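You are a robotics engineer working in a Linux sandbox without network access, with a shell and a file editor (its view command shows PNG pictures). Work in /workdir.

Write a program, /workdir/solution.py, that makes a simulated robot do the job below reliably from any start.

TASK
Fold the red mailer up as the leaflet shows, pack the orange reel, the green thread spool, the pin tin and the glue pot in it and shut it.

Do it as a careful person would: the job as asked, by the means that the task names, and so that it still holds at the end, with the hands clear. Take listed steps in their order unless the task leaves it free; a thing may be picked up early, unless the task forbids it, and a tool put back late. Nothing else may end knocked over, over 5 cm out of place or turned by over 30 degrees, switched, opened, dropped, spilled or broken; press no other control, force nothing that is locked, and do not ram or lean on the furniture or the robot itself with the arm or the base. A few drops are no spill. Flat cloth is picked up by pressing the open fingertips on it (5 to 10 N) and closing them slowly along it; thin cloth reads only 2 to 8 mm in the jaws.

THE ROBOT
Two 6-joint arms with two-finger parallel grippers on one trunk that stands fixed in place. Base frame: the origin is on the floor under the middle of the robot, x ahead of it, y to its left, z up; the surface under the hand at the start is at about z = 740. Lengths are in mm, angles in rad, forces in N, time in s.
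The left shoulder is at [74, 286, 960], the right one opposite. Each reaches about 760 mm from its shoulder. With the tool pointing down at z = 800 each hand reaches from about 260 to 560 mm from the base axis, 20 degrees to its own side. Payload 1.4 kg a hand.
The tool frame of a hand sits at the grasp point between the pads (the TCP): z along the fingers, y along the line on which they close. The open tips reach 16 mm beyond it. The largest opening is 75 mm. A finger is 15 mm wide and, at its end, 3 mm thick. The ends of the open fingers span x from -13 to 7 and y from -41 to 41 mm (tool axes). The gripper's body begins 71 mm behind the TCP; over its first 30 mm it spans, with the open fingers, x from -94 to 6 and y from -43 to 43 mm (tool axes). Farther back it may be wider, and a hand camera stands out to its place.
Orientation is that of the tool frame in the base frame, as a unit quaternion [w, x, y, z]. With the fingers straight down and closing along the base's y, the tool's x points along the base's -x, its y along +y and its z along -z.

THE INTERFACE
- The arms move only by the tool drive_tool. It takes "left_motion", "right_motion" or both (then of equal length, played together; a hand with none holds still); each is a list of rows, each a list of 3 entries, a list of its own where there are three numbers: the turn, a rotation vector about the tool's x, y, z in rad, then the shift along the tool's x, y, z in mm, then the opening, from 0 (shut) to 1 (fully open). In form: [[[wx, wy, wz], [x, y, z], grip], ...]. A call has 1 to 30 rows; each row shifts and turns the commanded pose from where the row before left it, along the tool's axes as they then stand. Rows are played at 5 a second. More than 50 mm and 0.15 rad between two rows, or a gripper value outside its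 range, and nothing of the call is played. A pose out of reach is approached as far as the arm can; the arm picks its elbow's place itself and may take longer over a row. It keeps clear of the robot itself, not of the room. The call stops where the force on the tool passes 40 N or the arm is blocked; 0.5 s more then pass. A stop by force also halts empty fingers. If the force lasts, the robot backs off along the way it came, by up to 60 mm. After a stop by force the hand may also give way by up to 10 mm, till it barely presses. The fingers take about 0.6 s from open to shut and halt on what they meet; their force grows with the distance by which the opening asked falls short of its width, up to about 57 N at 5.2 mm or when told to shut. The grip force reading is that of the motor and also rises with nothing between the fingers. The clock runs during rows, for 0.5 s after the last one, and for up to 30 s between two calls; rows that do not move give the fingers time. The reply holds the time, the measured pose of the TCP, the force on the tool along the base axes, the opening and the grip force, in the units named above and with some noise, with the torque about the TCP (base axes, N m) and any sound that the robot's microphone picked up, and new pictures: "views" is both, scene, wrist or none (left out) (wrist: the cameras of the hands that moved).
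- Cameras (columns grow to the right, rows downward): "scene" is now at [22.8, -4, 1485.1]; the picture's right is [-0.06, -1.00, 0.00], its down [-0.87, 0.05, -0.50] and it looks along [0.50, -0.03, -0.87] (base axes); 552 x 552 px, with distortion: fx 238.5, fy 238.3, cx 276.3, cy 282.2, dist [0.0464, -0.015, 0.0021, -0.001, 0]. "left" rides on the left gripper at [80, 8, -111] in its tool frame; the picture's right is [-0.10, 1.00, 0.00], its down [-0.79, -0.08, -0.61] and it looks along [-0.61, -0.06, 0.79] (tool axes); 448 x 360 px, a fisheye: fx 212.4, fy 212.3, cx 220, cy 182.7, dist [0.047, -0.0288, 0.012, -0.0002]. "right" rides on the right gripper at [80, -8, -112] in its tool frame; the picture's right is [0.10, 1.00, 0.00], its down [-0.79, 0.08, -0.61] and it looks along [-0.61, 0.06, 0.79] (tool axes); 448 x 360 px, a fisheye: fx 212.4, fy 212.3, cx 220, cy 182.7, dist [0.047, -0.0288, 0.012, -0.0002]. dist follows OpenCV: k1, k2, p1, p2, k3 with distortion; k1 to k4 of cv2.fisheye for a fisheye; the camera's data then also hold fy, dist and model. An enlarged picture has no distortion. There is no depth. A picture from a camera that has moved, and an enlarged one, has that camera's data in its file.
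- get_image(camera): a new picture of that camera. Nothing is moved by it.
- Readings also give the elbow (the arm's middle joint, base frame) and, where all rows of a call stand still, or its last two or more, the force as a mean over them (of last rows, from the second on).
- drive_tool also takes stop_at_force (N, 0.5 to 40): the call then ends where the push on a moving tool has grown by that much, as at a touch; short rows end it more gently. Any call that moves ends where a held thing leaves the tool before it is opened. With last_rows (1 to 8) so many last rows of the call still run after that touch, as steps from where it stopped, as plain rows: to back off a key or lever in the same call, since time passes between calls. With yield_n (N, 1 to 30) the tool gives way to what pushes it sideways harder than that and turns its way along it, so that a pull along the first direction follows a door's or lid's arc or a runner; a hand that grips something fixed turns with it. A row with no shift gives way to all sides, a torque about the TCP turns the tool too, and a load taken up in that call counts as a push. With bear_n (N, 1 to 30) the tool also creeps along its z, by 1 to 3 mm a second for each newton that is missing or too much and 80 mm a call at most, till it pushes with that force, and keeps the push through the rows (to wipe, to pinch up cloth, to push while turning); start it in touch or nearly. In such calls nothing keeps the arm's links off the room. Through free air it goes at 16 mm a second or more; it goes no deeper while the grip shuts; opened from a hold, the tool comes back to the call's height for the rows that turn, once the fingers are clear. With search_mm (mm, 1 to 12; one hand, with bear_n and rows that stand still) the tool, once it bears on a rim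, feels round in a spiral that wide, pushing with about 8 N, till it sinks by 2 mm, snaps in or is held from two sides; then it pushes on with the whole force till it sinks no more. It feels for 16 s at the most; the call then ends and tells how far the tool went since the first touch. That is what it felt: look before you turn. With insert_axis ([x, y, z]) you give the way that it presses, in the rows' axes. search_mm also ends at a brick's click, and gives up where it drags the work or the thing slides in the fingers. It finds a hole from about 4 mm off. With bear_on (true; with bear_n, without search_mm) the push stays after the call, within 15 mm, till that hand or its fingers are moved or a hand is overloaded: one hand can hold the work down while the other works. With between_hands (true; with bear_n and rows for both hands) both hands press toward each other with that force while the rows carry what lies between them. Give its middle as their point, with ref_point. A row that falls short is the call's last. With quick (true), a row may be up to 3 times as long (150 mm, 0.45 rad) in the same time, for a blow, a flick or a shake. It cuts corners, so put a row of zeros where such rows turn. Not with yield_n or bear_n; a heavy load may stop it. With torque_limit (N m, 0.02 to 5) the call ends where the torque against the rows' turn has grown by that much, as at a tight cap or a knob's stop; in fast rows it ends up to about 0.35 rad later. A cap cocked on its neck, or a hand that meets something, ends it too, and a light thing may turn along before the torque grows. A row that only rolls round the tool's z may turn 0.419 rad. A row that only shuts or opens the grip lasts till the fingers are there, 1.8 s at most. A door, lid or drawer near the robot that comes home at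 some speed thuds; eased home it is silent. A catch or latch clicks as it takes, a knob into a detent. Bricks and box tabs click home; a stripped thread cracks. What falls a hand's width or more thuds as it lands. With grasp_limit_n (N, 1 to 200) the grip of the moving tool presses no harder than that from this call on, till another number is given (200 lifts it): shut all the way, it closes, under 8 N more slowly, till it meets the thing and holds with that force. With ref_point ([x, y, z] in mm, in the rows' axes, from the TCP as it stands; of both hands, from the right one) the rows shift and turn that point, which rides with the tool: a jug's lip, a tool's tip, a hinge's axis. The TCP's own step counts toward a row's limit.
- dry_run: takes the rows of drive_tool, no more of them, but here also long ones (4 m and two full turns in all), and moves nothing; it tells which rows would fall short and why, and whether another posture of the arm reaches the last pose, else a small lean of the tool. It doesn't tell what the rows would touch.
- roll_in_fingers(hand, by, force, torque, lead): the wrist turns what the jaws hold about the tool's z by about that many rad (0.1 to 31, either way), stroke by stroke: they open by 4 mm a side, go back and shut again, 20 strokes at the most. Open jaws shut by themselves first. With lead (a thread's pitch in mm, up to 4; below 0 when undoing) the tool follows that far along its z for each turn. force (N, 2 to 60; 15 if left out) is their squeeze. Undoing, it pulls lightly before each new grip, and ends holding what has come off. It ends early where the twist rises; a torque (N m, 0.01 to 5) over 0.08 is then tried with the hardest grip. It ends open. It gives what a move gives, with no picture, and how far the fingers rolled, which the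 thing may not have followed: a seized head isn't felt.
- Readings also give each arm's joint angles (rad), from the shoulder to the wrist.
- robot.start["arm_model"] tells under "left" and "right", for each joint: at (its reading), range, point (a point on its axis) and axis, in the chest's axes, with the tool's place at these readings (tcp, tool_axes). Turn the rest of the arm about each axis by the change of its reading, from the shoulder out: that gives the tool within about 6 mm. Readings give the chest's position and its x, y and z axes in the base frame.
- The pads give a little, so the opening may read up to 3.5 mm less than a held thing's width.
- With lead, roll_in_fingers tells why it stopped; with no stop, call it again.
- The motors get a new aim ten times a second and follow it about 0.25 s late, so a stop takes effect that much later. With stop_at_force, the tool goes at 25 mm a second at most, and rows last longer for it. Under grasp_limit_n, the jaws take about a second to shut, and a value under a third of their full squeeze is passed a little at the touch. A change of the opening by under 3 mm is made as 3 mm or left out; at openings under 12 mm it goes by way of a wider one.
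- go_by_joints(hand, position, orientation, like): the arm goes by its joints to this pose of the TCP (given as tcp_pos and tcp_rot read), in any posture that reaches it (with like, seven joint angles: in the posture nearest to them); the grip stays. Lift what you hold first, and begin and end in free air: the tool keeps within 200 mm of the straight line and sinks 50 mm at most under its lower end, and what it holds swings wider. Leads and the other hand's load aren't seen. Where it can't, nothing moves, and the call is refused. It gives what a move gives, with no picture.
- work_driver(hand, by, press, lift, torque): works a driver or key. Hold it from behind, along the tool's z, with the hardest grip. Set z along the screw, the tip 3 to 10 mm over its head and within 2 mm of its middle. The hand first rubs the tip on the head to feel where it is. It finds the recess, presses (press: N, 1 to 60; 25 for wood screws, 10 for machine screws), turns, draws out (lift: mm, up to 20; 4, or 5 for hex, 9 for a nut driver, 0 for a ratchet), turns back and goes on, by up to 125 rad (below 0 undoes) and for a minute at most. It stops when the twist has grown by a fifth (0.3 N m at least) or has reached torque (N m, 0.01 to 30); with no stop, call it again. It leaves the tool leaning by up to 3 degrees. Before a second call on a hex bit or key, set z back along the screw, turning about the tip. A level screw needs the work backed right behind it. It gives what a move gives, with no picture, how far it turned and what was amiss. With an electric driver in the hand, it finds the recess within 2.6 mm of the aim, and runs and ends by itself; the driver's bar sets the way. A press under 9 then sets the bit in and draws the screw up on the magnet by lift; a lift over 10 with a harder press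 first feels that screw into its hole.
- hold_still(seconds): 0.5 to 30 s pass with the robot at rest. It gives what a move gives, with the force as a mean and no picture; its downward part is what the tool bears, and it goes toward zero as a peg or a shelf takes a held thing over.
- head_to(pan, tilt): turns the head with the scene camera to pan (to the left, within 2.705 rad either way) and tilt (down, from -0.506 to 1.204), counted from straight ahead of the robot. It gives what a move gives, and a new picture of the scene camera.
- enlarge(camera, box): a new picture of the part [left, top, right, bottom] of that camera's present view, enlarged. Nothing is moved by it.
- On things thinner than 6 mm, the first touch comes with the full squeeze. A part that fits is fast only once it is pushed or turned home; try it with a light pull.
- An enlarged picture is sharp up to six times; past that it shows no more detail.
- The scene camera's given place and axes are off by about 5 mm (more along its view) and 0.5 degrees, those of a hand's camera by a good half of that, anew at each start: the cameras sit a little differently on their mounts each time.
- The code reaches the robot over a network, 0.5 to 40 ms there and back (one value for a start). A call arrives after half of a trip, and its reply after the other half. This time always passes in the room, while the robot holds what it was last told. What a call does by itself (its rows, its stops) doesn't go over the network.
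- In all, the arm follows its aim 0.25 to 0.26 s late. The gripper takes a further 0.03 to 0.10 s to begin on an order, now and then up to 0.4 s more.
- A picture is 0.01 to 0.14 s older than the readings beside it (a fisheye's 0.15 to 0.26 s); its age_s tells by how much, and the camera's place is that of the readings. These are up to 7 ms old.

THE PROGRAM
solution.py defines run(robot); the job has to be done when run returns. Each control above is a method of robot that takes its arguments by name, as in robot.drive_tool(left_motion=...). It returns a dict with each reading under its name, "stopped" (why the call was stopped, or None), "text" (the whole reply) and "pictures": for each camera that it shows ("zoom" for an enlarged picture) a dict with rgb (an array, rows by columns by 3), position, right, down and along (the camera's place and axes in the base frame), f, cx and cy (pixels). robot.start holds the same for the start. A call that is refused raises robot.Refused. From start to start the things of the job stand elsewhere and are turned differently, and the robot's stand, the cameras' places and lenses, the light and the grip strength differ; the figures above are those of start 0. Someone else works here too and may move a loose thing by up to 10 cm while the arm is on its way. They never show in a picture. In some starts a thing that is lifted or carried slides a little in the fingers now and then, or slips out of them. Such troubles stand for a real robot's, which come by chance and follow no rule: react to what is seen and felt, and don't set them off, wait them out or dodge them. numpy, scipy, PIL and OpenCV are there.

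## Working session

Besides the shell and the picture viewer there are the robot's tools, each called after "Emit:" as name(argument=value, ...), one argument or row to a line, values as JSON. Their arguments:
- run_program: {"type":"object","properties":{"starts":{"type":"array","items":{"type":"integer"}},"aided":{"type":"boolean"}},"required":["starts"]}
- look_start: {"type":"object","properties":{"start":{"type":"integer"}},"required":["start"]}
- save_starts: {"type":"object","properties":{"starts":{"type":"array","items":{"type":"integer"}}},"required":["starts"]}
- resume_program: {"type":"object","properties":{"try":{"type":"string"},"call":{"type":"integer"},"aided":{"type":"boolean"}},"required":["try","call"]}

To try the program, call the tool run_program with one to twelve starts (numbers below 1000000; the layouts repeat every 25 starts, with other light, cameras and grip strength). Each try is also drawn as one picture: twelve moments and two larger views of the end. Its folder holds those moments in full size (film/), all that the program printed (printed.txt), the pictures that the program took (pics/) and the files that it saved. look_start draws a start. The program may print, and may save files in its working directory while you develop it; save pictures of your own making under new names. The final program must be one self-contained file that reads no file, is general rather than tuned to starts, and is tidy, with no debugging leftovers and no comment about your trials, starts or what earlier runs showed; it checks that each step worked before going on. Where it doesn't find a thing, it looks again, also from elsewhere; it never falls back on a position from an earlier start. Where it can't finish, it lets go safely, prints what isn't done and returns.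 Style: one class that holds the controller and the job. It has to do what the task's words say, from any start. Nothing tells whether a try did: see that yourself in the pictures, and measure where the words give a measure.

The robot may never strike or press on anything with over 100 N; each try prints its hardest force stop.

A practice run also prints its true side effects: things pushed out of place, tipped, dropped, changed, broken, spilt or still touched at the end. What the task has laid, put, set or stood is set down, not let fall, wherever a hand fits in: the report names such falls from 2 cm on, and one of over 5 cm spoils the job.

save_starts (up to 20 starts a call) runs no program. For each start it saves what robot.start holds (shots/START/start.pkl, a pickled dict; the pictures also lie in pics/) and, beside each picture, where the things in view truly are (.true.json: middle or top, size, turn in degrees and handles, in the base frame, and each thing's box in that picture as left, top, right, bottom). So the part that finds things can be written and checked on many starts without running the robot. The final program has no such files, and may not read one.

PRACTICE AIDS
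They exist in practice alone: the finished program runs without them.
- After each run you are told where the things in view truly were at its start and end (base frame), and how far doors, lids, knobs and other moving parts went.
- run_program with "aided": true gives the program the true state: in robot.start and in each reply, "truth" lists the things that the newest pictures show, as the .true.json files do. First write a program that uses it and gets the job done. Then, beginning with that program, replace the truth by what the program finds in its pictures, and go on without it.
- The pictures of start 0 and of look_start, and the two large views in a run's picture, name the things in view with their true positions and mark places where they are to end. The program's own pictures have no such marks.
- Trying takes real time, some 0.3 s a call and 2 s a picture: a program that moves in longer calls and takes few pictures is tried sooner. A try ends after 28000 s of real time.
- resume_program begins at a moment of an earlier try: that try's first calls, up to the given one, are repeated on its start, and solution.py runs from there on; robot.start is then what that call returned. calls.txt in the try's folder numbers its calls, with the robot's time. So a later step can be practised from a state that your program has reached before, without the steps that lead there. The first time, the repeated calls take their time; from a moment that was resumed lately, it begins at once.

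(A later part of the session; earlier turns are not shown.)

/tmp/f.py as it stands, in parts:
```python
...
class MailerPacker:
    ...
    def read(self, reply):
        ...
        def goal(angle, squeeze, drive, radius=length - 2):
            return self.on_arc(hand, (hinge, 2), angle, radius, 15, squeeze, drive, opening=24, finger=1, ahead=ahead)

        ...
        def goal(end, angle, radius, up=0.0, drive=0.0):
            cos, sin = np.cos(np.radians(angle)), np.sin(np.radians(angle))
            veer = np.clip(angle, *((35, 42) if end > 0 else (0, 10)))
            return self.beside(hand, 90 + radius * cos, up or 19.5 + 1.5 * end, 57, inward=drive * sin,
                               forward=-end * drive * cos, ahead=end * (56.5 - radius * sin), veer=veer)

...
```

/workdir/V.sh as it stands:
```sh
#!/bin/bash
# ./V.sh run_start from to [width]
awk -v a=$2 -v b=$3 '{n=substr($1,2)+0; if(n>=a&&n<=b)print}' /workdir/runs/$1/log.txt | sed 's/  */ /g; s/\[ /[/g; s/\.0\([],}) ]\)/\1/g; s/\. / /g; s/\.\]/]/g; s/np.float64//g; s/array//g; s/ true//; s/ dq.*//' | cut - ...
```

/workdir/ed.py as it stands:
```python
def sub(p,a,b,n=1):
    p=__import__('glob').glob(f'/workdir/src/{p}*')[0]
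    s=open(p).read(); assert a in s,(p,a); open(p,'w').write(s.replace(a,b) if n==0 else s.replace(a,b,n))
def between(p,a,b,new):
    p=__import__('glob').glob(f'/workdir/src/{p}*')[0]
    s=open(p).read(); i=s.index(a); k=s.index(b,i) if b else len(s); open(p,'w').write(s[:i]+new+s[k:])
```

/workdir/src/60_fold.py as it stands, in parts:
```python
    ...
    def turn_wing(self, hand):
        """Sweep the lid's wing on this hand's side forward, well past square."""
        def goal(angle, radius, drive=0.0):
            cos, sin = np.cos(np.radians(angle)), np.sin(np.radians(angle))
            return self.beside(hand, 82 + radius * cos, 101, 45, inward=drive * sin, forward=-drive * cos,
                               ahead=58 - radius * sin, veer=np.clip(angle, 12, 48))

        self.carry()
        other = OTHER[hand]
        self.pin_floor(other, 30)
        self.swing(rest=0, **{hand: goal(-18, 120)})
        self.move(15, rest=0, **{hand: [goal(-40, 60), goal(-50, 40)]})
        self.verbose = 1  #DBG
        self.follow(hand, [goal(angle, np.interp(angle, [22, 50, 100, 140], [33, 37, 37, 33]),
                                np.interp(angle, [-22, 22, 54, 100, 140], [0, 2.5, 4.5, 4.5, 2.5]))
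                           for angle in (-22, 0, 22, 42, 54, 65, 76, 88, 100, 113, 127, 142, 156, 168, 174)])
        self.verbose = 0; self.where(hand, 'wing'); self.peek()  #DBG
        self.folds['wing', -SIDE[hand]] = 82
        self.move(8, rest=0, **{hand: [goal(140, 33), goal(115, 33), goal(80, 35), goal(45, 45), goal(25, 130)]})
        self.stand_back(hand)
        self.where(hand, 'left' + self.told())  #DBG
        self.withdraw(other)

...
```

```bash
cd /workdir && ./V.sh 096_start220 0 2000 130
```

```text
#497 survey [402.4 1 -89.8] {'back': 90} 198 0.82 0.027 | [401, 1] -90 t0 
#500 survey [402.3 0.8 -89.8] {} 154 0.83 0.048 | [401, 1] -90 t0 frw=89 lewt=89 leiw=90 leow=90 bw=89 tfl=20 rwt=89 riw=90
#503 hold l [-30.6 3.8 0.7] e [-0.6 -6.2 -2.3] F [-1.1 -1.9 22.5] w 0.0
#504 survey [402.4 0.8 -89.8] {} 171 0.86 0.037 | [401, 1] -90 t0 leiw=90 bw=89 frw=89 leow=90 lewt=89 riw=90 row=90 rwt=89
#507 follow [0.1 2.2 -1.6] lead [0 0 0] | [401, 1] -90 t0 leiw=90 bw=89 frw=89 leow=90 lewt=89 rwt=89 row=90 riw=90
#508 follow [-0.6 -1.5 -1.3] lead [-0.1 -1.1 0.8] | [401, 1] -90 t0 rliw=8 leiw=90 bw=91 frw=89 leow=90 lewt=89 rwt=89 row=90 riw=
#509 follow [1.1 1.2 -0.1] lead [0.3 -0.3 1.5] | [401, 1] -90 t0 rliw=19 leiw=90 bw=91 frw=89 leow=90 rwt=89 lewt=89 row=90 riw=90
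#510 follow [-4.1 -12.8 -2.7] lead [-0.3 -0.9 1.5] | [401, 1] -90 t0 rliw=63 rwt=89 leiw=90 bw=91 frw=89 leow=90 lewt=89 row=90 ri
#511 follow [-5.1 -9.1 -1 ] lead [1.8 5.4 2.9] | [401, 1] -90 t0 rliw=74 rwt=89 leiw=90 bw=91 frw=89 leow=90 lewt=89 row=90 riw=90
#512 follow [-5.1 -1.9 2.4] lead [4.4 10 3.4] | [401, 1] -90 t0 rliw=83 rwt=89 leiw=90 bw=91 frw=89 leow=90 lewt=89 row=90 riw=90
#513 follow [-1 2.8 4.4] lead [6.9 11 2.2] | [401, 1] -90 t0 rliw=86 rwt=89 leiw=90 bw=91 frw=89 leow=90 lewt=89 row=90 riw=90
#514 follow [-1.2 5.6 5.6] lead [7.4 9.6 0 ] | [401, 1] -90 t0 rliw=100 rwt=89 leiw=90 bw=91 frw=89 leow=90 lewt=89 riw=90 row=90
#515 follow [-0.9 8.1 6.4] lead [8 6.7 -2.8] | [401, 1] -90 t0 rliw=114 leiw=90 rwt=89 bw=90 frw=89 leow=90 lewt=89 riw=90 row=90
#516 follow [1.5 7.8 4.4] lead [8.4 2.7 -6 ] | [401, 1] -90 t0 rliw=125 leiw=90 rwt=89 bw=90 frw=89 leow=90 lewt=89 li=-2 riw=90 r
#517 follow [3.8 4.5 0.2] lead [7.7 -1.2 -8.2] | [401, 1] -90 t0 rliw=132 rwt=89 leiw=90 bw=89 frw=89 leow=90 lewt=89 li=-2 riw=90
#518 follow [5.7 1.7 -3.6] lead [5.8 -3.4 -8.3] | [401, 1] -90 t0 rliw=139 rwt=89 leiw=90 frw=89 bw=89 leow=90 lewt=89 li=-3 riw=9
#519 follow [5.7 0.9 -4.3] lead [2.9 -4.3 -6.4] | [401, 1] -90 t0 rliw=153 leiw=90 frw=89 bw=88 rwt=89 leow=90 li=-4 lewt=89 riw=9
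#520 follow [3.8 0.1 -3.1] lead [0.1 -4.8 -4.3] | [401, 1] -90 t0 rliw=166 leiw=90 frw=89 bw=88 li=-5 leow=90 rwt=89 lewt=89 riw=9
#521 follow [1.2 0.4 0.2] lead [-1.8 -4.8 -2.7] | [401, 1] -90 t0 rliw=172 li=-5 leiw=90 frw=89 bw=88 leow=90 lewt=89 rwt=89 riw=9
#521 wing r [50.4 55 101.2] e [3 5.3 3 ] F [3.8 -7.9 1.4] w 0.0
#522 | [401, 1] -90 t0 rliw=172 li=-5 leiw=90 frw=89 bw=88 leow=90 lefre=90 lewt=89 rwt=89 riw=90
#524 left| [401, 1] -90 t0 leiw=90 bw=89 frw=90 leow=90 lefre=90 lewt=89 riw=90 row=90 rfre=90 r [521.3 -115.3 191.3] e [1 -0.8 1.
#529 survey [402.8 1.2 -89.9] {('wing', 1): 97, 'lid': -1, 'flap': 21} 182 0.78 0.025 | [401, 1] -90 t0 
#529 == wing1 | [401, 1] -90 t0 
#530 survey [402.8 1.1 -89.9] {'back': 90} 180 0.78 0.027 | [401, 1] -90 t0 
#533 survey [402.8 1.5 -89.9] {} 160 0.87 0.052 | [401, 1] -90 t0 frw=90 rwt=89 rliw=92 riw=90 row=90 bw=89 tfl=20 lewt=89 leiw=90
#536 hold r [29.3 1.7 -1 ] e [-0.7 -8.3 -4 ] F [-0.8 -2 22.1] w 0
#537 survey [402.7 1.2 -89.8] {} 139 0.85 0.035 | [401, 1] -90 t0 riw=90 bw=89 row=90 frw=90 rfre=90 rwt=89 leiw=90 rliw=92 leow=9
#540 follow [0.1 -0.1 -0.2] lead [0 0 0] | [401, 1] -90 t0 riw=90 bw=89 row=90 frw=90 rfre=90 rwt=89 lewt=89 leow=90 leiw=90
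#541 follow [0.7 -1 -0.4] lead [-0.1 0.1 0.1] | [401, 1] -90 t0 leliw=8 riw=90 bw=91 row=90 frw=90 rfre=90 rwt=89 lewt=89 leow=90 
#542 follow [-2.6 1 1 ] lead [-0.4 0.6 0.3] | [401, 1] -90 t0 leliw=20 riw=90 bw=91 row=90 frw=90 rfre=90 rwt=89 lewt=89 leow=90 l
#543 follow [4 -16 -6.4] lead [0.9 0.1 -0.2] | [401, 1] -90 t0 leliw=67 lewt=89 riw=90 bw=91 row=90 frw=90 rfre=90 rwt=89 leow=90 
#544 follow [6 -10.9 -4.1] lead [-1.1 8.1 3 ] | [401, 1] -90 t0 leliw=77 lewt=89 riw=90 bw=91 row=90 frw=90 rfre=90 rwt=89 leow=90
#545 follow [2.7 -2.1 0.9] lead [-4.1 13.5 5 ] | [401, 1] -90 t0 leliw=80 lewt=89 riw=90 bw=91 row=90 frw=90 rfre=90 rwt=89 leow=9
#546 follow [1.8 2.7 3.3] lead [-5.5 14.6 4.6] | [401, 1] -90 t0 leliw=88 lewt=89 riw=90 bw=91 row=90 frw=90 rfre=90 rwt=89 leow=9
#547 follow [0.9 5.6 5.1] lead [-6.4 13.2 2.9] | [401, 1] -90 t0 leliw=100 riw=90 lewt=89 bw=91 row=90 frw=90 rfre=90 rwt=89 leiw=
#548 follow [-0.1 9 7.5] lead [-6.8 10.4 0.4] | [401, 1] -90 t0 leliw=113 riw=90 lewt=89 bw=90 row=90 frw=90 rfre=90 rwt=89 leiw=9
#549 follow [-0.8 8.6 6.5] lead [-6.8 6 -3.4] | [401, 1] -90 t0 leliw=126 riw=90 lewt=89 bw=90 row=90 frw=90 rfre=90 rwt=89 li=-2 
#550 follow [-3.1 5.6 0 ] lead [-6.4 1.7 -6.6] | [401, 1] -90 t0 leliw=133 riw=90 lewt=89 bw=89 row=90 frw=90 rfre=90 rwt=89 li=-2
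#551 follow [-5.6 3.1 -1 ] lead [-4.8 -1.1 -6.6] | [401, 1] -90 t0 leliw=139 riw=90 lewt=89 bw=89 row=90 frw=90 rfre=90 rwt=89 li=
#552 follow [-6.2 2.4 -2.2] lead [-2 -2.7 -6.2] | [401, 1] -90 t0 leliw=154 riw=90 bw=88 row=90 frw=90 lewt=89 rfre=90 li=-4 rwt=8
#553 follow [-0.6 1.4 -0.4] lead [1.1 -3.9 -5.1] | [402, 1] -90 t0 leliw=170 riw=90 li=-4 bw=88 row=90 frw=90 rfre=90 lewt=89 rwt=
#554 follow [0.4 0.6 0.1] lead [1.4 -4.6 -4.9] | [402, 1] -90 t0 leliw=172 riw=90 li=-6 bw=88 row=90 frw=90 rfre=90 rwt=89 lewt=89
#554 wing l [-48.7 55.2 101.1] e [-0.9 5.2 5 ] F [-4.2 -8.1 1.5] w 0.0
#555 | [402, 1] -90 t0 leliw=172 riw=90 li=-6 bw=88 row=90 frw=90 rfre=90 rwt=89 lewt=89 leiw=90
#557 left| [402, 1] -90 t0 riw=90 bw=89 row=90 frw=90 rfre=90 rwt=89 leiw=90 rliw=92 leow=90 l [-520.5 -111.3 190.6] e [-1.4 -0.3 
#562 survey [402.8 0.6 -89.8] {('wing', -1): 97, 'lid': -3, 'flap': 25} 168 0.78 0.022 | [401, 0] -90 t0 
#562 == wings | [401, 0] -90 t0 
```

```bash
cd /workdir && cat > /tmp/e.py <<'EOF'
exec(open('/workdir/ed.py').read())
sub('60',"""goal(angle, np.interp(angle, [22, 50, 100, 140], [33, 37, 37, 33]),
                                np.interp(angle, [-22, 22, 54, 100, 140], [0, 2.5, 4.5, 4.5, 2.5]))""",
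"""goal(angle, np.interp(angle, [22, 50, 100, 140], [33, 36, 36, 33]),
                                np.interp(angle, [-22, 22, 42, 70, 127, 168], [0, 2.5, 2.9, 4.6, 4.6, 2.5]))""")
EOF
python3 /tmp/e.py; ./final.sh /tmp/f.py; cat final.sh mk.sh; awk 'length>120 {print FILENAME": "FNR": "$0}' /tmp/f.py; grep -v '#DBG' src/20_vis.py src/25_find.py -h
```

```text
/tmp/f.py:33: 121
/tmp/f.py:606: 121
/tmp/f.py:800: 121
/tmp/f.py:1020: 121
/tmp/f.py:1049: 121
/tmp/f.py:1215: 121
/tmp/f.py:1532: 122
/tmp/f.py:1634: 125
582:        arm.way = np.where(moved, np.sign(q - arm.turning_point), arm.way)
583:        arm.turning_point = np.where(moved, q, arm.turning_point)
1745 /tmp/f.py
#!/bin/bash
# builds the stripped solution.py
cd /workdir
cat src/*.py | grep -v '#DBG$' | python3 -c "
import sys,re
s=sys.stdin.read()
s=re.sub(r'\n{3,}(?=    )','\n\n',s)
s=re.sub(r'\n+(?=(def|class) )','\n\n\n',s)
s=re.sub(r'\n{4,}','\n\n\n',s)
open('${1:-solution.py}','w').write(s)"
python3 -m pyflakes ${1:-solution.py}; awk 'length>120{print FILENAME":"FNR": "length}' ${1:-solution.py}; grep -n "DBG\|self.log\|truth\|verbose\|peek\|\.where(\|told" ${1:-solution.py}; wc -l ${1:-solution.py}
#!/bin/bash
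# ./mk.sh [checkpoint.pkl|-] [extra python line] [experiment.py]: builds solution.py from src/
cd /workdir
cat src/*.py $3 > solution.py
echo "$2" >> solution.py
if [ -n "$1" ] && [ "$1" != - ]; then python3 -c "
import base64,zlib,pickle,sys
b=open('$1','rb').read(); open('solution.py','a').write('\nSTATE=%r\n'%base64.b64encode(zlib.compress(b))); print('resume at call',pickle.loads(b)['calls'])"; fi
python3 -c "import ast;ast.parse(open('/workdir/solution.py').read())"
python3 -m pyflakes solution.py 2>/dev/null | head
/tmp/f.py: 33: # How far off each calibrated figure may be: joint zeros, the arm's seat (shift, turn), the camera's mount (shift, turn).
/tmp/f.py: 606:                     rows[hand].append([twist.round(9).tolist(), (tool.T @ shift).round(7).tolist(), goal.opening / OPEN])
/tmp/f.py: 800:             return goal.tool @ [-0.45, 0, 0.89] @ sight / np.linalg.norm(sight) - 9 * (self.posture(hand, goal)[1] < 0.2)
/tmp/f.py: 1020:         """A waypoint on an arc round a hinge (out, up), pushing toward the hinge (squeeze) and along the arc (drive)."""
/tmp/f.py: 1049:                 slipped = reached > (angle + 28 if before and angle < 29 else 90) or radius < before - 9 and reached < 55
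/tmp/f.py: 1215:         """Nudge the back and the front wall upright, so that their ears lie low enough for a side to close over them."""
/tmp/f.py: 1532:         """Move the items out of the way of the blank on its way to where it is creased, and of the hands that fold it."""
/tmp/f.py: 1634:             point = self.on_cover('flap', max(lid, ajar), flap, 52.8)[0] + [13 * sin - off * cos, 13 * cos + off * sin - 1.6]

def camera(picture):
    """A picture with its camera as the robot gives it."""
    left, _, right = np.linalg.svd(np.column_stack([picture['right'], picture['down'], picture['along']]))
    return SimpleNamespace(rgb=picture['rgb'], place=np.array(picture['position'], float), axes=left @ right,
                           focal=np.array([picture['f'], picture.get('fy', picture['f'])]),
                           centre=np.array([picture['cx'], picture['cy']]),
                           dist=picture.get('dist'), fisheye=picture.get('model') == 'fisheye')


def placed(view, place, axes):
    return SimpleNamespace(**{**vars(view), 'place': place, 'axes': axes})


def nudged(view, change):
    """The view with its camera shifted (mm) and turned (rad) along the base axes."""
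    return placed(view, view.place + change[:3], turn(change[3:]) @ view.axes)


def project(view, points):
    local = (np.asarray(points, float) - view.place) @ view.axes
    if view.fisheye:
        radius = np.linalg.norm(local[..., :2], axis=-1, keepdims=True) + 1e-9
        angle = np.minimum(np.arctan2(radius, local[..., 2:]), 1.6)
        flat = local[..., :2] / radius * angle * np.polyval([*view.dist[::-1], 1], angle ** 2)
    else:
        flat = local[..., :2] / np.maximum(local[..., 2:], 1)
        if view.dist is not None:
            k1, k2, p1, p2, k3 = view.dist
            square = (flat ** 2).sum(-1, keepdims=True)
            flat = flat * (np.polyval([k3, k2, k1, 1], square) + 2 * flat @ [[p2], [p1]]) + square * [p2, p1]
    return view.centre + view.focal * flat


def ray(view, pixels):
    """Directions in the base frame in which the pixels look."""
    flat = (np.asarray(pixels, float) - view.centre) / view.focal
    if view.fisheye:
        radius = angle = np.linalg.norm(flat, axis=-1, keepdims=True) + 1e-9
        for _ in range(6):
            angle = radius / np.polyval([*view.dist[::-1], 1], angle ** 2)
        return np.concatenate([flat / radius * np.sin(angle), np.cos(angle)], -1) @ view.axes.T
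    for _ in range(1 if view.dist is None else 6):
        way = np.concatenate([flat, np.ones_like(flat[..., :1])], -1) @ view.axes.T
        flat = flat - (project(view, view.place + 100 * way) - pixels) / view.focal
    return way


def on_level(view, pixels, height):
    """The points at this height over the table that the pixels show."""
    way = ray(view, pixels)
    return view.place + way * (TABLE + height - view.place[2]) / np.minimum(way[..., 2:], -1e-6)


def sample(image, pixels):
    return cv2.remap(image, pixels[..., 0].astype('f4'), pixels[..., 1].astype('f4'), cv2.INTER_LINEAR)


def colours(view):
    """Warmth (log red/green), yellowness (log green/blue) and lightness of each pixel, less those of the table."""
    red, green, blue = np.log(cv2.GaussianBlur(view.rgb.astype('f4'), (0, 0), 0.7) + 2).transpose(2, 0, 1)
    tones = np.dstack([red - green, green - blue, green])
    top = sample(tones, project(view, table_grid((460, 0), (180, 600), 5))).reshape(-1, 3)
    top = top[(top[:, 0] < 0.5) & (top[:, 1] > 0.12) & (top[:, 1] < 0.7) & (top[:, 2] > 3.5)]
    tones -= np.median(top, 0) if len(top) > 100 else np.array([0.13, 0.32, 4.8], 'f4')
    view.tones = tones
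    view.card = tones[..., 0] - 0.5 * tones[..., 1] > 0.4
    view.bare = ~view.card & (tones[..., 1] > -0.13) & (tones[..., 2] > -0.9)
    view.table = cv2.inRange(tones, (-0.1, -0.08, -0.8), (0.12, 0.14, 0.5)) > 0
    return view


def card_outline(spacing=5.0):
    """Points along the edges of every panel, on both faces, each with a second point a little further along."""
    edges = {}
    for name, (_, _, outline) in PANELS.items():
        pairs = []
        for first, second in zip(outline, np.roll(outline, -1, 0)):
            length = np.linalg.norm(second - first)
            way = (second - first) / length
            for distance in np.linspace(3, length - 3, int(length / spacing)) if length > 12 else []:
                pairs += [[[*(first + (distance + ahead) * way), z] for ahead in (0, 1)] for z in (0, CARD)]
        edges[name] = np.array(pairs)
    return edges


EDGES = card_outline()


def edge_points(pose, folds):
    return np.vstack([EDGES[name] @ axes.T + origin for name, (axes, origin) in panel_frames(pose, folds).items()])


def corners(pose, folds, heights=(0, CARD)):
    """The corners of each panel's faces in the base frame."""
    return [np.insert(PANELS[name][2], 2, z, 1) @ axes.T + origin
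            for name, (axes, origin) in panel_frames(pose, folds).items() for z in heights]


def silhouette(view, pose, folds, scale=1.0):
    """The mailer as it would show in the view, drawn at the given scale."""
    mask = np.zeros([int(size * scale) for size in view.rgb.shape[:2]], 'u1')
    faces = corners(pose, folds)
    if view.fisheye:
        faces = [np.linspace(face, np.roll(face, -1, 0), 6, False, axis=1).reshape(-1, 3) for face in faces]
    pixels = np.round(8 * (scale * (project(view, np.vstack(faces)) + 0.5) - 0.5)).astype('i4')
    for face in np.split(pixels, np.cumsum([len(face) for face in faces])[:-1]):
        cv2.fillPoly(mask, [face], 1, shift=3)
    return mask


def agreement(view, scale):
    """A function of a pose and folds: how much more card than bare table the mailer's silhouette covers."""
    evidence = cv2.resize(view.card.astype('f4') - view.bare, None, fx=scale, fy=scale, interpolation=cv2.INTER_AREA)
    return lambda pose, folds: (silhouette(view, pose, folds, scale) * evidence).sum()


def rim_points(view, pose, folds):
    """Which edge points lie on the silhouette's rim; their pixels and outward normals."""
    pairs = project(view, edge_points(pose, folds))
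    pixels, along = pairs[:, 0], pairs[:, 1] - pairs[:, 0]
    normals = along[:, ::-1] * [1, -1] / (np.linalg.norm(along, axis=1, keepdims=True) + 1e-9)
    mask = silhouette(view, pose, folds).astype('f4')
    cover = sample(mask, pixels[:, None] + np.array([[-6], [-2.5], [2.5], [6]]) * normals[:, None])
    behind, ahead = cover[:, :2].mean(1), cover[:, 2:].mean(1)
    normals *= np.sign(behind - ahead)[:, None]
    twin = np.arange(len(pixels)) ^ 1
    chosen = (np.abs(behind - ahead) > 0.95) & (((pixels - pixels[twin]) * normals).sum(1) >= 0)
    return chosen, pixels[chosen], normals[chosen]


def find_edges(view, pixels, normals, reach):
    """Where card turns to bare table along these normals, and along which of them it does."""
    steps = np.arange(-reach - 4, reach + 4.01, 0.5)
    lines = pixels[:, None] + steps[None, :, None] * normals[:, None]
    card, bare = sample(view.card.astype('f4'), lines), sample(view.bare.astype('f4'), lines)
    light = sample(np.exp(view.tones[..., 2]), lines)
    rise = np.maximum(light[:, 5:-3] - light[:, 3:-5], 0)
    score = rise * (card[:, :-8] > 0.5) * (bare[:, 8:] > 0.5) * np.exp(-0.5 * (steps[4:-4] / reach) ** 2)
    weight = rise ** 2 * (np.abs(np.arange(rise.shape[1]) - score.argmax(1)[:, None]) <= 3) + 1e-9
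    return pixels + (weight @ steps[4:-4] / weight.sum(1))[:, None] * normals, score.max(1) > 0


def fit_rim(scene_of, spread, reaches):
    """Changes, each about its spread at most, that lay the mailer's rim on the picture's.

    scene_of(changes) gives the view, the pose and the folds. Also tells how many rim points fit, and their share.
    """
    change = np.zeros(len(spread))
    for reach in reaches:
        view, pose, folds = scene_of(change)
        chosen, pixels, normals = rim_points(view, pose, folds)
        if len(pixels) == 0:
            return change, 0, 0.0
        edges, found = find_edges(view, pixels, normals, reach)

        def misfit(trial):
            view, pose, folds = scene_of(trial)
            offsets = (project(view, edge_points(pose, folds)[chosen, 0]) - edges) * normals
            return np.r_[offsets[found].sum(1), trial / spread]

        result = least_squares(misfit, change, loss='soft_l1', f_scale=max(0.5, reach / 8), x_scale=spread,
                               max_nfev=8)
        change = result.x
    close = (np.abs(result.fun[:-len(spread)]) < 1.5).sum()
    return change, close, close / max(found.sum(), 1)


def find_apex(view, guess):
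    """The top of the dark fingertip near a pixel of an enlarged hand picture."""
    left, top = np.maximum(guess.astype(int) - 45, 0)
    patch = cv2.GaussianBlur(view.rgb[top:top + 100, left:left + 90, 0].astype('f4'), (0, 0), 0.8)
    dark, light = np.percentile(patch[-15:], 10), np.percentile(patch[:40], 15)
    finger = cv2.morphologyEx((patch < (dark + light) / 2).astype('u1'), cv2.MORPH_OPEN,
                              cv2.getStructuringElement(cv2.MORPH_ELLIPSE, (5, 5)))
    _, labels, stats, _ = cv2.connectedComponentsWithStats(finger)
    if light < 1.4 * dark or len(stats) < 2:
        return None
    rows, columns = np.nonzero(labels == 1 + stats[1:, cv2.CC_STAT_AREA].argmax())
    return np.array([left + columns[rows <= rows.min() + 3].mean(), top + rows.min()]) if rows.min() > 2 else None


def cut_edges(view, pose, folds, name):
    """Pixels of those cut edges of a panel that face the camera."""
    axes, origin = panel_frames(pose, folds)[name]
    edges = EDGES[name] @ axes.T + origin
    middles = (edges[::2, 0] + edges[1::2, 0]) / 2
    outward, sight = np.cross(edges[::2, 1] - edges[::2, 0], axes[:, 2]), view.place - middles
    facing = (outward * sight).sum(1) / np.linalg.norm(sight, axis=1)
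    return project(view, middles[facing > min(0.6, facing.max() - 0.1)])


def fold_angle(view, pose, folds, name, angles):
    """The angle at which a panel's pale cut edges and its outline best match the view, and how pale those edges are."""
    lines = cv2.morphologyEx(view.tones @ np.array([1, -0.5, 0], 'f4'), cv2.MORPH_BLACKHAT, np.ones((13, 13), 'u1'))
    states, agrees = [{**folds, name: angle} for angle in angles], agreement(view, 0.5)
    pale = np.array([sample(lines, cut_edges(view, pose, state, name)[None]).mean() for state in states])
    overlap = np.array([agrees(pose, state) for state in states])
    best = np.argmax(pale + 40 * overlap / np.abs(overlap).max())
    return angles[best], pale[best]



def table_grid(middle, half, spacing, height=0.0):
    """Points of a level grid; its columns run along x and its rows along y."""
    x, y = (np.arange(centre - size, centre + size, spacing) for centre, size in zip(middle, half))
    return np.stack(np.meshgrid(x, y, [TABLE + height]), -1)[:, :, 0]


def laid_on(grid, view, mask):
    return (sample(mask.astype('f4'), project(view, grid)) > 0.5).astype('u1')


def shape_of(view, size, centre, yaw, whole):
    """The outline that a round or an oblong thing, or just its top's label, casts on the level of its middle."""
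    angles = np.radians(np.arange(0, 360, 15))
    plan = np.column_stack([np.cos(angles), np.sin(angles), 0 * angles])
    plan = (plan if size[0] == size[1] else np.sign(plan.round(3))) * size * (0.5 if whole else 0.43)
    points = np.vstack([plan @ spin(yaw).T + centre + [0, 0, end * size[2] / 2] for end in (1, -1)[:1 + whole]])
    points -= view.place
    return cv2.convexHull((view.place + points * (centre[2] - view.place[2]) / points[:, 2:])[:, :2].astype('f4'))


def likeness(first, second):
    shared = cv2.intersectConvexConvex(first, second)[0]
    return shared / (cv2.contourArea(first) + cv2.contourArea(second) - shared)


def centroid(polygon):
    moments = cv2.moments(polygon)
    return np.array([moments['m10'], moments['m01']]) / moments['m00']


def spot_item(view, item, size, middle, half, spacing):
    """The patch of an item's colour, lying on table or card, that is most like it: likeness, centre and yaw."""
    grid = table_grid(middle, half, spacing, size[2] / 2)
    mask = laid_on(grid, view, cv2.inRange(view.tones, item.least, item.most) * ~view.card > 0)
    mask = cv2.morphologyEx(mask, cv2.MORPH_OPEN, np.ones((3, 3), 'u1'))
    mask = cv2.morphologyEx(mask, cv2.MORPH_CLOSE, np.ones((2 * int(4.5 / spacing) + 1,) * 2, 'u1'))
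    _, labels, stats, _ = cv2.connectedComponentsWithStats(mask)
    areas = stats[:, cv2.CC_STAT_AREA] * spacing ** 2
    ground = (view.table | view.card).astype('f4')
    found = [(0.0, None, 0.0)]
    for label in 1 + np.flatnonzero(np.abs(np.log(areas[1:] / (size[0] * size[1]))) < 1.4):
        outline = cv2.convexHull(grid[labels == label][:, :2].astype('f4'))
        seen = np.r_[centroid(outline), grid[0, 0, 2]]
        around = np.concatenate([seen + scale * np.insert(outline - seen[:2], 2, 0, -1) for scale in (1.5, 1.8)])
        if areas[label] < 0.6 * cv2.contourArea(outline) or sample(ground, project(view, around)).mean() < 0.35:
            continue
        for whole in (True, False):
            centre = seen + [*(seen[:2] - centroid(shape_of(view, size, seen, 0, whole))), 0]
            found += [(likeness(outline, shape_of(view, size, centre, yaw, whole)) - 0.05 * (not whole), centre, yaw)
                      for yaw in ([0] if size[0] == size[1] else range(-90, 90, 2))]
    return max(found, key=itemgetter(0))
python3.13: No module named pyflakes
```

```bash
cd /workdir && grep -v '#DBG' src/40_see.py src/50_blank.py -h
```

```text
    # ---------------------------------------------------------------- seeing

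    def at(self, point):
        """A point of the box frame in the base frame."""
        return on_table(self.pose, point)

    def overview(self):
        self.head = camera(self.call('get_image', camera='scene')['pictures']['scene'])
        return colours(nudged(self.head, self.head_error))

    def close_up(self, points, margin=20):
        """An enlarged picture from the head that takes in these points."""
        pixels = project(nudged(self.head, self.head_error), points)
        half = min(np.ptp(pixels, axis=0).max() / 2 + margin, 270)
        middle = np.clip((pixels.min(0) + pixels.max(0)) / 2, half, len(self.head.rgb) - half)
        box = [int(value) for value in (*(middle - half), *(middle + half))]
        picture = self.call('enlarge', camera='scene', box=box)['pictures']['zoom']
        return colours(nudged(camera(picture), self.head_error))

    def find_mailer(self):
        """Find the mailer anywhere on the table."""
        view = self.overview()
        grid = table_grid((480, 0), (420, 700), 4, CARD)
        _, labels, stats, _ = cv2.connectedComponentsWithStats(laid_on(grid, view, view.card))
        if stats[1:, cv2.CC_STAT_AREA].max(initial=0) < 800:
            raise Setback('the mailer is not to be seen')
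        middle = grid[labels == 1 + stats[1:, cv2.CC_STAT_AREA].argmax()].mean(0)
        poses = [np.r_[(place - spin(yaw) @ MIDDLE)[:2], yaw] for yaw in range(-180, 180, 8)
                 for place in table_grid(middle[:2], (50, 50), 24).reshape(-1, 3)]
        self.pose = max(poses, key=partial(agreement(view, 0.5), folds=self.folds))

    def align_head(self):
        """Correct the head camera so that its last picture shows the flat blank where it is known to lie."""
        change, count, share = fit_rim(lambda trial: (nudged(self.view, trial), self.pose, FLAT),
                                       np.array([8, 8, 8, 0.01, 0.01, 0.01]), (20, 10, 6, 4, 3))
        if count < 120 or share < 0.85:
            raise Setback('the blank does not show clearly from the head')
        self.head_error = self.head_error + change

    def fit_mailer(self, view, loose):
        """Fit the mailer's pose, and the folds of the loose panels within their given ranges, to a view.

        Tells which share of the mailer the view then belies.
        """
        ranges, agrees = np.array([50, 50, 25, *loose.values()], float), agreement(view, 0.25)

        def state(change):
            folds = {**self.folds, **{name: self.folds[name] + part for name, part in zip(loose, change[3:])}}
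            return self.pose + change[:3], folds

        def overlap(change):
            return agrees(*state(change)) - 10 * ((change / ranges) ** 2).sum()

        rough = np.zeros(len(ranges))
        for size in (1.0, 1.0, 0.4, 0.4, 0.15):
            for step in np.diag(ranges) * size / 5:
                rough = max((rough + count * step for count in range(-5, 6)), key=overlap)
        fine, count, share = fit_rim(lambda change: (view, *state(rough + change)), ranges / 5, (10, 6, 4, 3))
        self.pose, self.folds = state(rough + fine)
        self.pose[2] = wrap(self.pose[2])
        self.view = view
        mask = silhouette(view, self.pose, self.folds) > 0
        belied = (view.bare[mask].sum() + 1) / ((view.card | view.bare)[mask].sum() + 1)
        return belied

    def survey(self, loose=None):
        """Look where the mailer is now and how far the loose panels are folded; search for it if it is gone."""
        for look in range(4):
            before = self.pose
            belied = self.fit_mailer(self.close_up(np.vstack(corners(self.pose, self.folds)), 30), loose or {})
            if belied < 0.3 and not off_by(self.pose, before, (30, 30, 12)):
                return
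            if belied >= 0.3 and look < 3:
                self.find_mailer()
        raise Setback('the mailer cannot be made out')

    def choose(self, *guesses):
        """Take on that one of several guesses at some folds which a new picture bears out best; tells its number."""
        states = [{**self.folds, **guess} for guess in guesses]
        view = self.close_up(np.vstack([face for folds in states for face in corners(self.pose, folds)]), 30)
        best = np.argmax([agreement(view, 1)(self.pose, folds) for folds in states])
        self.folds = states[best]
        return best

    def gauge(self, name, least, most):
        """Measure one fold in the last view of the mailer; tells whether its cut edge showed."""
        self.folds[name], pale = fold_angle(self.view, self.pose, self.folds, name, np.arange(least, most, 1.5))
        return pale > 0.2

    def make_sure(self, tolerance=(9, 9, 4)):
        """Make sure that the mailer still lies where the hands are heading for."""
        before = self.pose
        self.survey()
        if off_by(self.pose, before, tolerance):
            raise Setback('the mailer has moved')


    # ---------------------------------------------------------------- calibrating

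    def viewpoint(self, hand, place, heading, tilt):
        """A goal at this place and lean, rolled so that the hand's camera sees the blank."""
        def merit(goal):
            sight = self.at([0, 50, 0]) - goal.point - goal.tool @ [80, 0, -127]
            return goal.tool @ [-0.45, 0, 0.89] @ sight / np.linalg.norm(sight) - 9 * (self.posture(hand, goal)[1] < 0.2)

        return max((stop(place, pointing(heading, tilt, roll)) for roll in range(-180, 180, 10)), key=merit)

    def hand_view(self, hand, picture=None):
        """A picture from a hand, with its camera where it truly is."""
        arm = self.arms[hand]
        view = on_hand(camera(picture or self.call('get_image', camera=hand)['pictures'][hand]), arm.read, arm.model)
        tcp, tool = self.true_pose(hand)
        return colours(placed(view, tcp + tool @ view.place, tool @ view.axes))

    def sight_fingertips(self, hand):
        """The rays along which the hand's camera sees its open fingertips, in the tool frame as it is given."""
        picture = self.call('enlarge', camera=hand, box=[140, 110, 300, 240])['pictures']['zoom']
        view = on_hand(camera(picture), self.arms[hand].read, arm_model(hand, np.zeros(18)))
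        apexes = [find_apex(view, project(view, APEX * [1, finger, 1])) for finger in (1, -1)]
        if all(apex is not None for apex in apexes):
            return view.place, ray(view, apexes) / np.linalg.norm(ray(view, apexes), axis=1, keepdims=True)

    def sight_blank(self, hand):
        """Where the hand's camera is, going by the blank in its picture."""
        arm = self.arms[hand]
        picture = self.call('get_image', camera=hand)['pictures'][hand]
        view = self.hand_view(hand, picture)
        fits = [fit_rim(lambda trial: (nudged(view, trial), self.pose, FLAT), np.repeat([15, 0.1], 3), reaches)
                for reaches in ((36, 26, 16, 10, 6, 4, 3), (12, 8, 5, 3))]
        change, count, share = max(fits, key=lambda fit: fit[1] * fit[2])
        if count > 70 and share > 0.92 and np.linalg.norm(change[:3]) < 45:
            seen = nudged(view, change)
            return SimpleNamespace(q=arm.q, way=arm.way, weight=torques(hand, arm.q)[0], read=arm.read,
                                   given=camera(picture), place=seen.place, axes=seen.axes)

    def fit_arms(self, sights, tips):
        """Fit both arms, their cameras' mounts and the blank's pose to what the hands have seen."""
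        spread = np.r_[ARM_SPREAD, ARM_SPREAD, 8, 8, 0.7]
        pivot = self.at([0, 0, 0])

        def misfit(figures):
            parts, blank = [figures / spread], spin(figures[38])
            for hand, own in zip(HANDS, np.split(figures[:36], 2)):
                model = arm_model(hand, own)
                for place, rays in tips[hand]:
                    offsets = APEX * [[1, 1, 1], [1, -1, 1]] - place - model.mount_shift
                    parts.append(np.cross(offsets, rays @ model.mount_turn.T).ravel() / 0.25)
                for sight in sights[hand]:
                    tcp, tool = true_pose(hand, model, sight.q, sight.way, sight.weight)
                    mount = on_hand(sight.given, sight.read, model)
                    seen_tool = blank @ sight.axes @ mount.axes.T
                    seen_tcp = pivot + blank @ (sight.place - pivot) + [*figures[36:38], 0] - seen_tool @ mount.place
                    parts += [seen_tcp - tcp, 200 * between(tool, seen_tool)]
            return np.concatenate(parts)

        result = least_squares(misfit, np.zeros(39), loss='soft_l1', f_scale=2, x_scale=spread, max_nfev=12)
        for hand, own in zip(HANDS, np.split(result.x[:36], 2)):
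            self.arms[hand].model = arm_model(hand, own)
            self.take_over(hand)
        return result.x[36:], np.percentile(np.abs(result.fun[39:]), 85)

    def calibrate(self):
        """Find the flat blank, and learn the errors of both arms and of all cameras from pictures of it."""
        self.call('head_to', pan=0, tilt=1.0)
        self.stand_back()
        self.find_mailer()
        self.survey()
        self.align_head()
        sights, tips = {hand: [] for hand in HANDS}, {hand: [] for hand in HANDS}
        for hand in HANDS:
            side, earlier = SIDE[hand], []
            toward = min(share * side * self.at(MIDDLE)[1] for share in (0.4, 0.8))
            for index, (x, y, z, heading, tilt) in enumerate(VIEWPOINTS):
                place = [x, side * (y + toward), TABLE + z]
                self.swing(rest=2, **{hand: self.viewpoint(hand, place, side * heading, tilt)})
                sights[hand] += filter(None, [self.sight_blank(hand)])
                for seen in [] if tips[hand] else filter(None, [self.sight_fingertips(hand)]):
                    tips[hand] = [tip for other in earlier if np.abs(seen[1] - other[1]).max() < 0.004
                                  for tip in (seen, other)]
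                    earlier.append(seen)
                if index in (0, 2) and sights[hand]:
                    self.fit_arms(sights, tips)
            self.swing(**{hand: self.parked(hand)})
        if min(map(len, sights.values())) < 5 or not all(tips.values()):
            raise Setback('the hands see too little of the blank')
        before = self.pose
        self.make_sure((1.5, 1.5, 1))
        correction, error = self.fit_arms(sights, tips)
        self.pose = before + correction
        self.align_head()
        if error > 2.5:
            raise Setback('the pictures from the hands do not agree')

    # ---------------------------------------------------------------- placing the hands

    def reaching(self, hand, point, push=(0, 0, 0)):
        """A waypoint for shut fingers that lean away from the shoulder, no more than the arm's reach calls for."""
        heading, tried = np.degrees(np.arctan2(point[1] - 300 * SIDE[hand], point[0] - 60)), []
        for tilt in range(10, 37, 2):
            goal = stop(point, pointing(heading, tilt), 0, push)
            tried.append((self.posture(hand, goal)[1], goal))
            if tried[-1][0] > 0.3:
                break
        return max(tried, key=itemgetter(0))[1]

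    @staticmethod
    def altered(goal, shift=(0, 0, 0), **changes):
        return stop(**{**vars(goal), 'point': goal.point + shift, 'push': (0, 0, 0), **changes})

    def drawn_back(self, goal, by):
        return self.altered(goal, [0, 0, 25] - by * goal.tool[:, 2])

    def land(self, over=100, check=True, **goals):
        """Bring hands down on their goals, fingers first, gently, and let them push as the goals ask."""
        self.swing(rest=0, **{hand: self.drawn_back(goal, over) for hand, goal in goals.items()})
        self.move(15, rest=0, **{hand: self.altered(goal, (0, 0, 12)) for hand, goal in goals.items()})
        if check:
            self.make_sure()
        self.move(4, **{hand: [self.altered(goal), goal] for hand, goal in goals.items()})

    def rise(self, *hands, by=100):
        """Ease off and draw hands back, up and out of the work."""
        self.move(10, rest=0, **{hand: self.altered(self.arms[hand].goal, (0, 0, 6)) for hand in hands})
        self.move(22, rest=0, **{hand: self.drawn_back(self.arms[hand].goal, by) for hand in hands})

    def stand_back(self, *hands):
        self.swing(**{hand: self.parked(hand) for hand in hands or HANDS})

    def aside(self, hand, goal):
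        """A waypoint level with a goal, but out at the hand's own side of the mailer."""
        return self.altered(goal, (0, SIDE[hand] * max(0, 230 + SIDE[hand] * (self.pose[1] - goal.point[1])), 0))

    def withdraw(self, hand):
        """Take a hand out of the box and stand back with it."""
        self.rise(hand, by=80)
        self.move(rest=0, **{hand: self.aside(hand, self.arms[hand].goal)})
        self.stand_back(hand)

    def retreat(self):
        """After a setback: set down what is held, let go and stand back with both hands."""
        for hand in HANDS * 3:
            arm = self.arms[hand]
            try:
                if self.load and self.load.hand == hand:
                    self.put_back()
                if np.linalg.norm(self.fingertip(hand) - self.parked(hand).point) > 30:
                    if arm.width > 1:
                        self.grip(hand, OPEN)
                    self.withdraw(hand)
            except Setback:
                continue





    # ---------------------------------------------------------------- sliding the flat blank

    def rub(self, press=3.0, **ways):
        """Slide fingertips over the table through goals, aiming further each time by what they fell short."""
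        leads = {hand: np.zeros(3) for hand in ways}
        for goals in zip(*ways.values()):
            aims = {}
            for hand, goal in zip(ways, goals):
                way = (goal.point - self.fingertip(hand, goal.finger)) * [1, 1, 0]
                push = 0.8 * press * way / (np.linalg.norm(way) + 3) - [0, 0, press]
                aims[hand] = self.reaching(hand, goal.point + leads[hand], push)
            self.move(10, **aims)
            for hand, goal in zip(ways, goals):
                lead = leads[hand] + 0.6 * (goal.point - self.fingertip(hand, goal.finger)) * [1, 1, 0]
                leads[hand] = lead / max(1, np.linalg.norm(lead) / 30)

    def caging(self, cage, poses):
        """The hands' waypoints before and in a cage's notches, for as many poses as suit the arms, and their ease."""
        ways, ease = {hand: [] for hand in HANDS}, 1.0
        seats = cage[:, 0] + 4 * (cage[::-1, 0] - cage[:, 0]) / np.linalg.norm(cage[0, 0] - cage[1, 0])
        for pose, places in [(poses[0], cage[:, 1])] + [(pose, seats) for pose in poses]:
            goals = [self.reaching(hand, on_table(pose, place)) for hand, place in zip(HANDS, places)]
            margin = min(min(self.posture(hand, goal)[1], (goal.point[0] - self.table_edge) / 250)
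                         for hand, goal in zip(HANDS, goals))
            if margin < 0.1 or goals[0].point[1] - goals[1].point[1] < 165:
                break
            ease = min(ease, margin, (goals[0].point[1] - goals[1].point[1]) / 1000)
            for hand, goal in zip(HANDS, goals):
                ways[hand].append(goal)
        return ways, ease

    def slide_blank(self):
        """Slide and turn the flat blank to where it is creased, in strokes, caged between a fingertip of each hand."""
        failed, used, planned = [], None, self.pose
        for stroke in range(7):
            self.survey()
            if not off_by(self.pose, LID_RIGHT, np.multiply((16, 22, 5), 1 + stroke / 6)):
                return
            if off_by(self.pose, planned, (10, 10, 4)):
                failed.append(used)
            poses = slide_way(self.pose, LID_RIGHT)
            plans = [self.caging(cage, poses) for cage in CAGES]
            used = np.argmax([max(len(ways['left']) - 2, 0) / 9 ** failed.count(number) + ease / 1000
                              for number, (ways, ease) in enumerate(plans)])
            cage, (ways, ease) = CAGES[used], plans[used]
            count = len(ways['left']) - 1
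            if count < 2:
                break
            self.land(**{hand: self.altered(way[0], push=(0, 0, -3)) for hand, way in ways.items()})
            self.rub(**{hand: way[1:] + 2 * way[-1:] for hand, way in ways.items()})
            self.pose = planned = poses[count - 1]
            self.move(6, rest=0, **{hand: self.reaching(hand, self.at(notch[1])) for hand, notch in zip(HANDS, cage)})
            self.rise(*HANDS)
            self.stand_back()
        raise Setback('the blank does not come into place')
```

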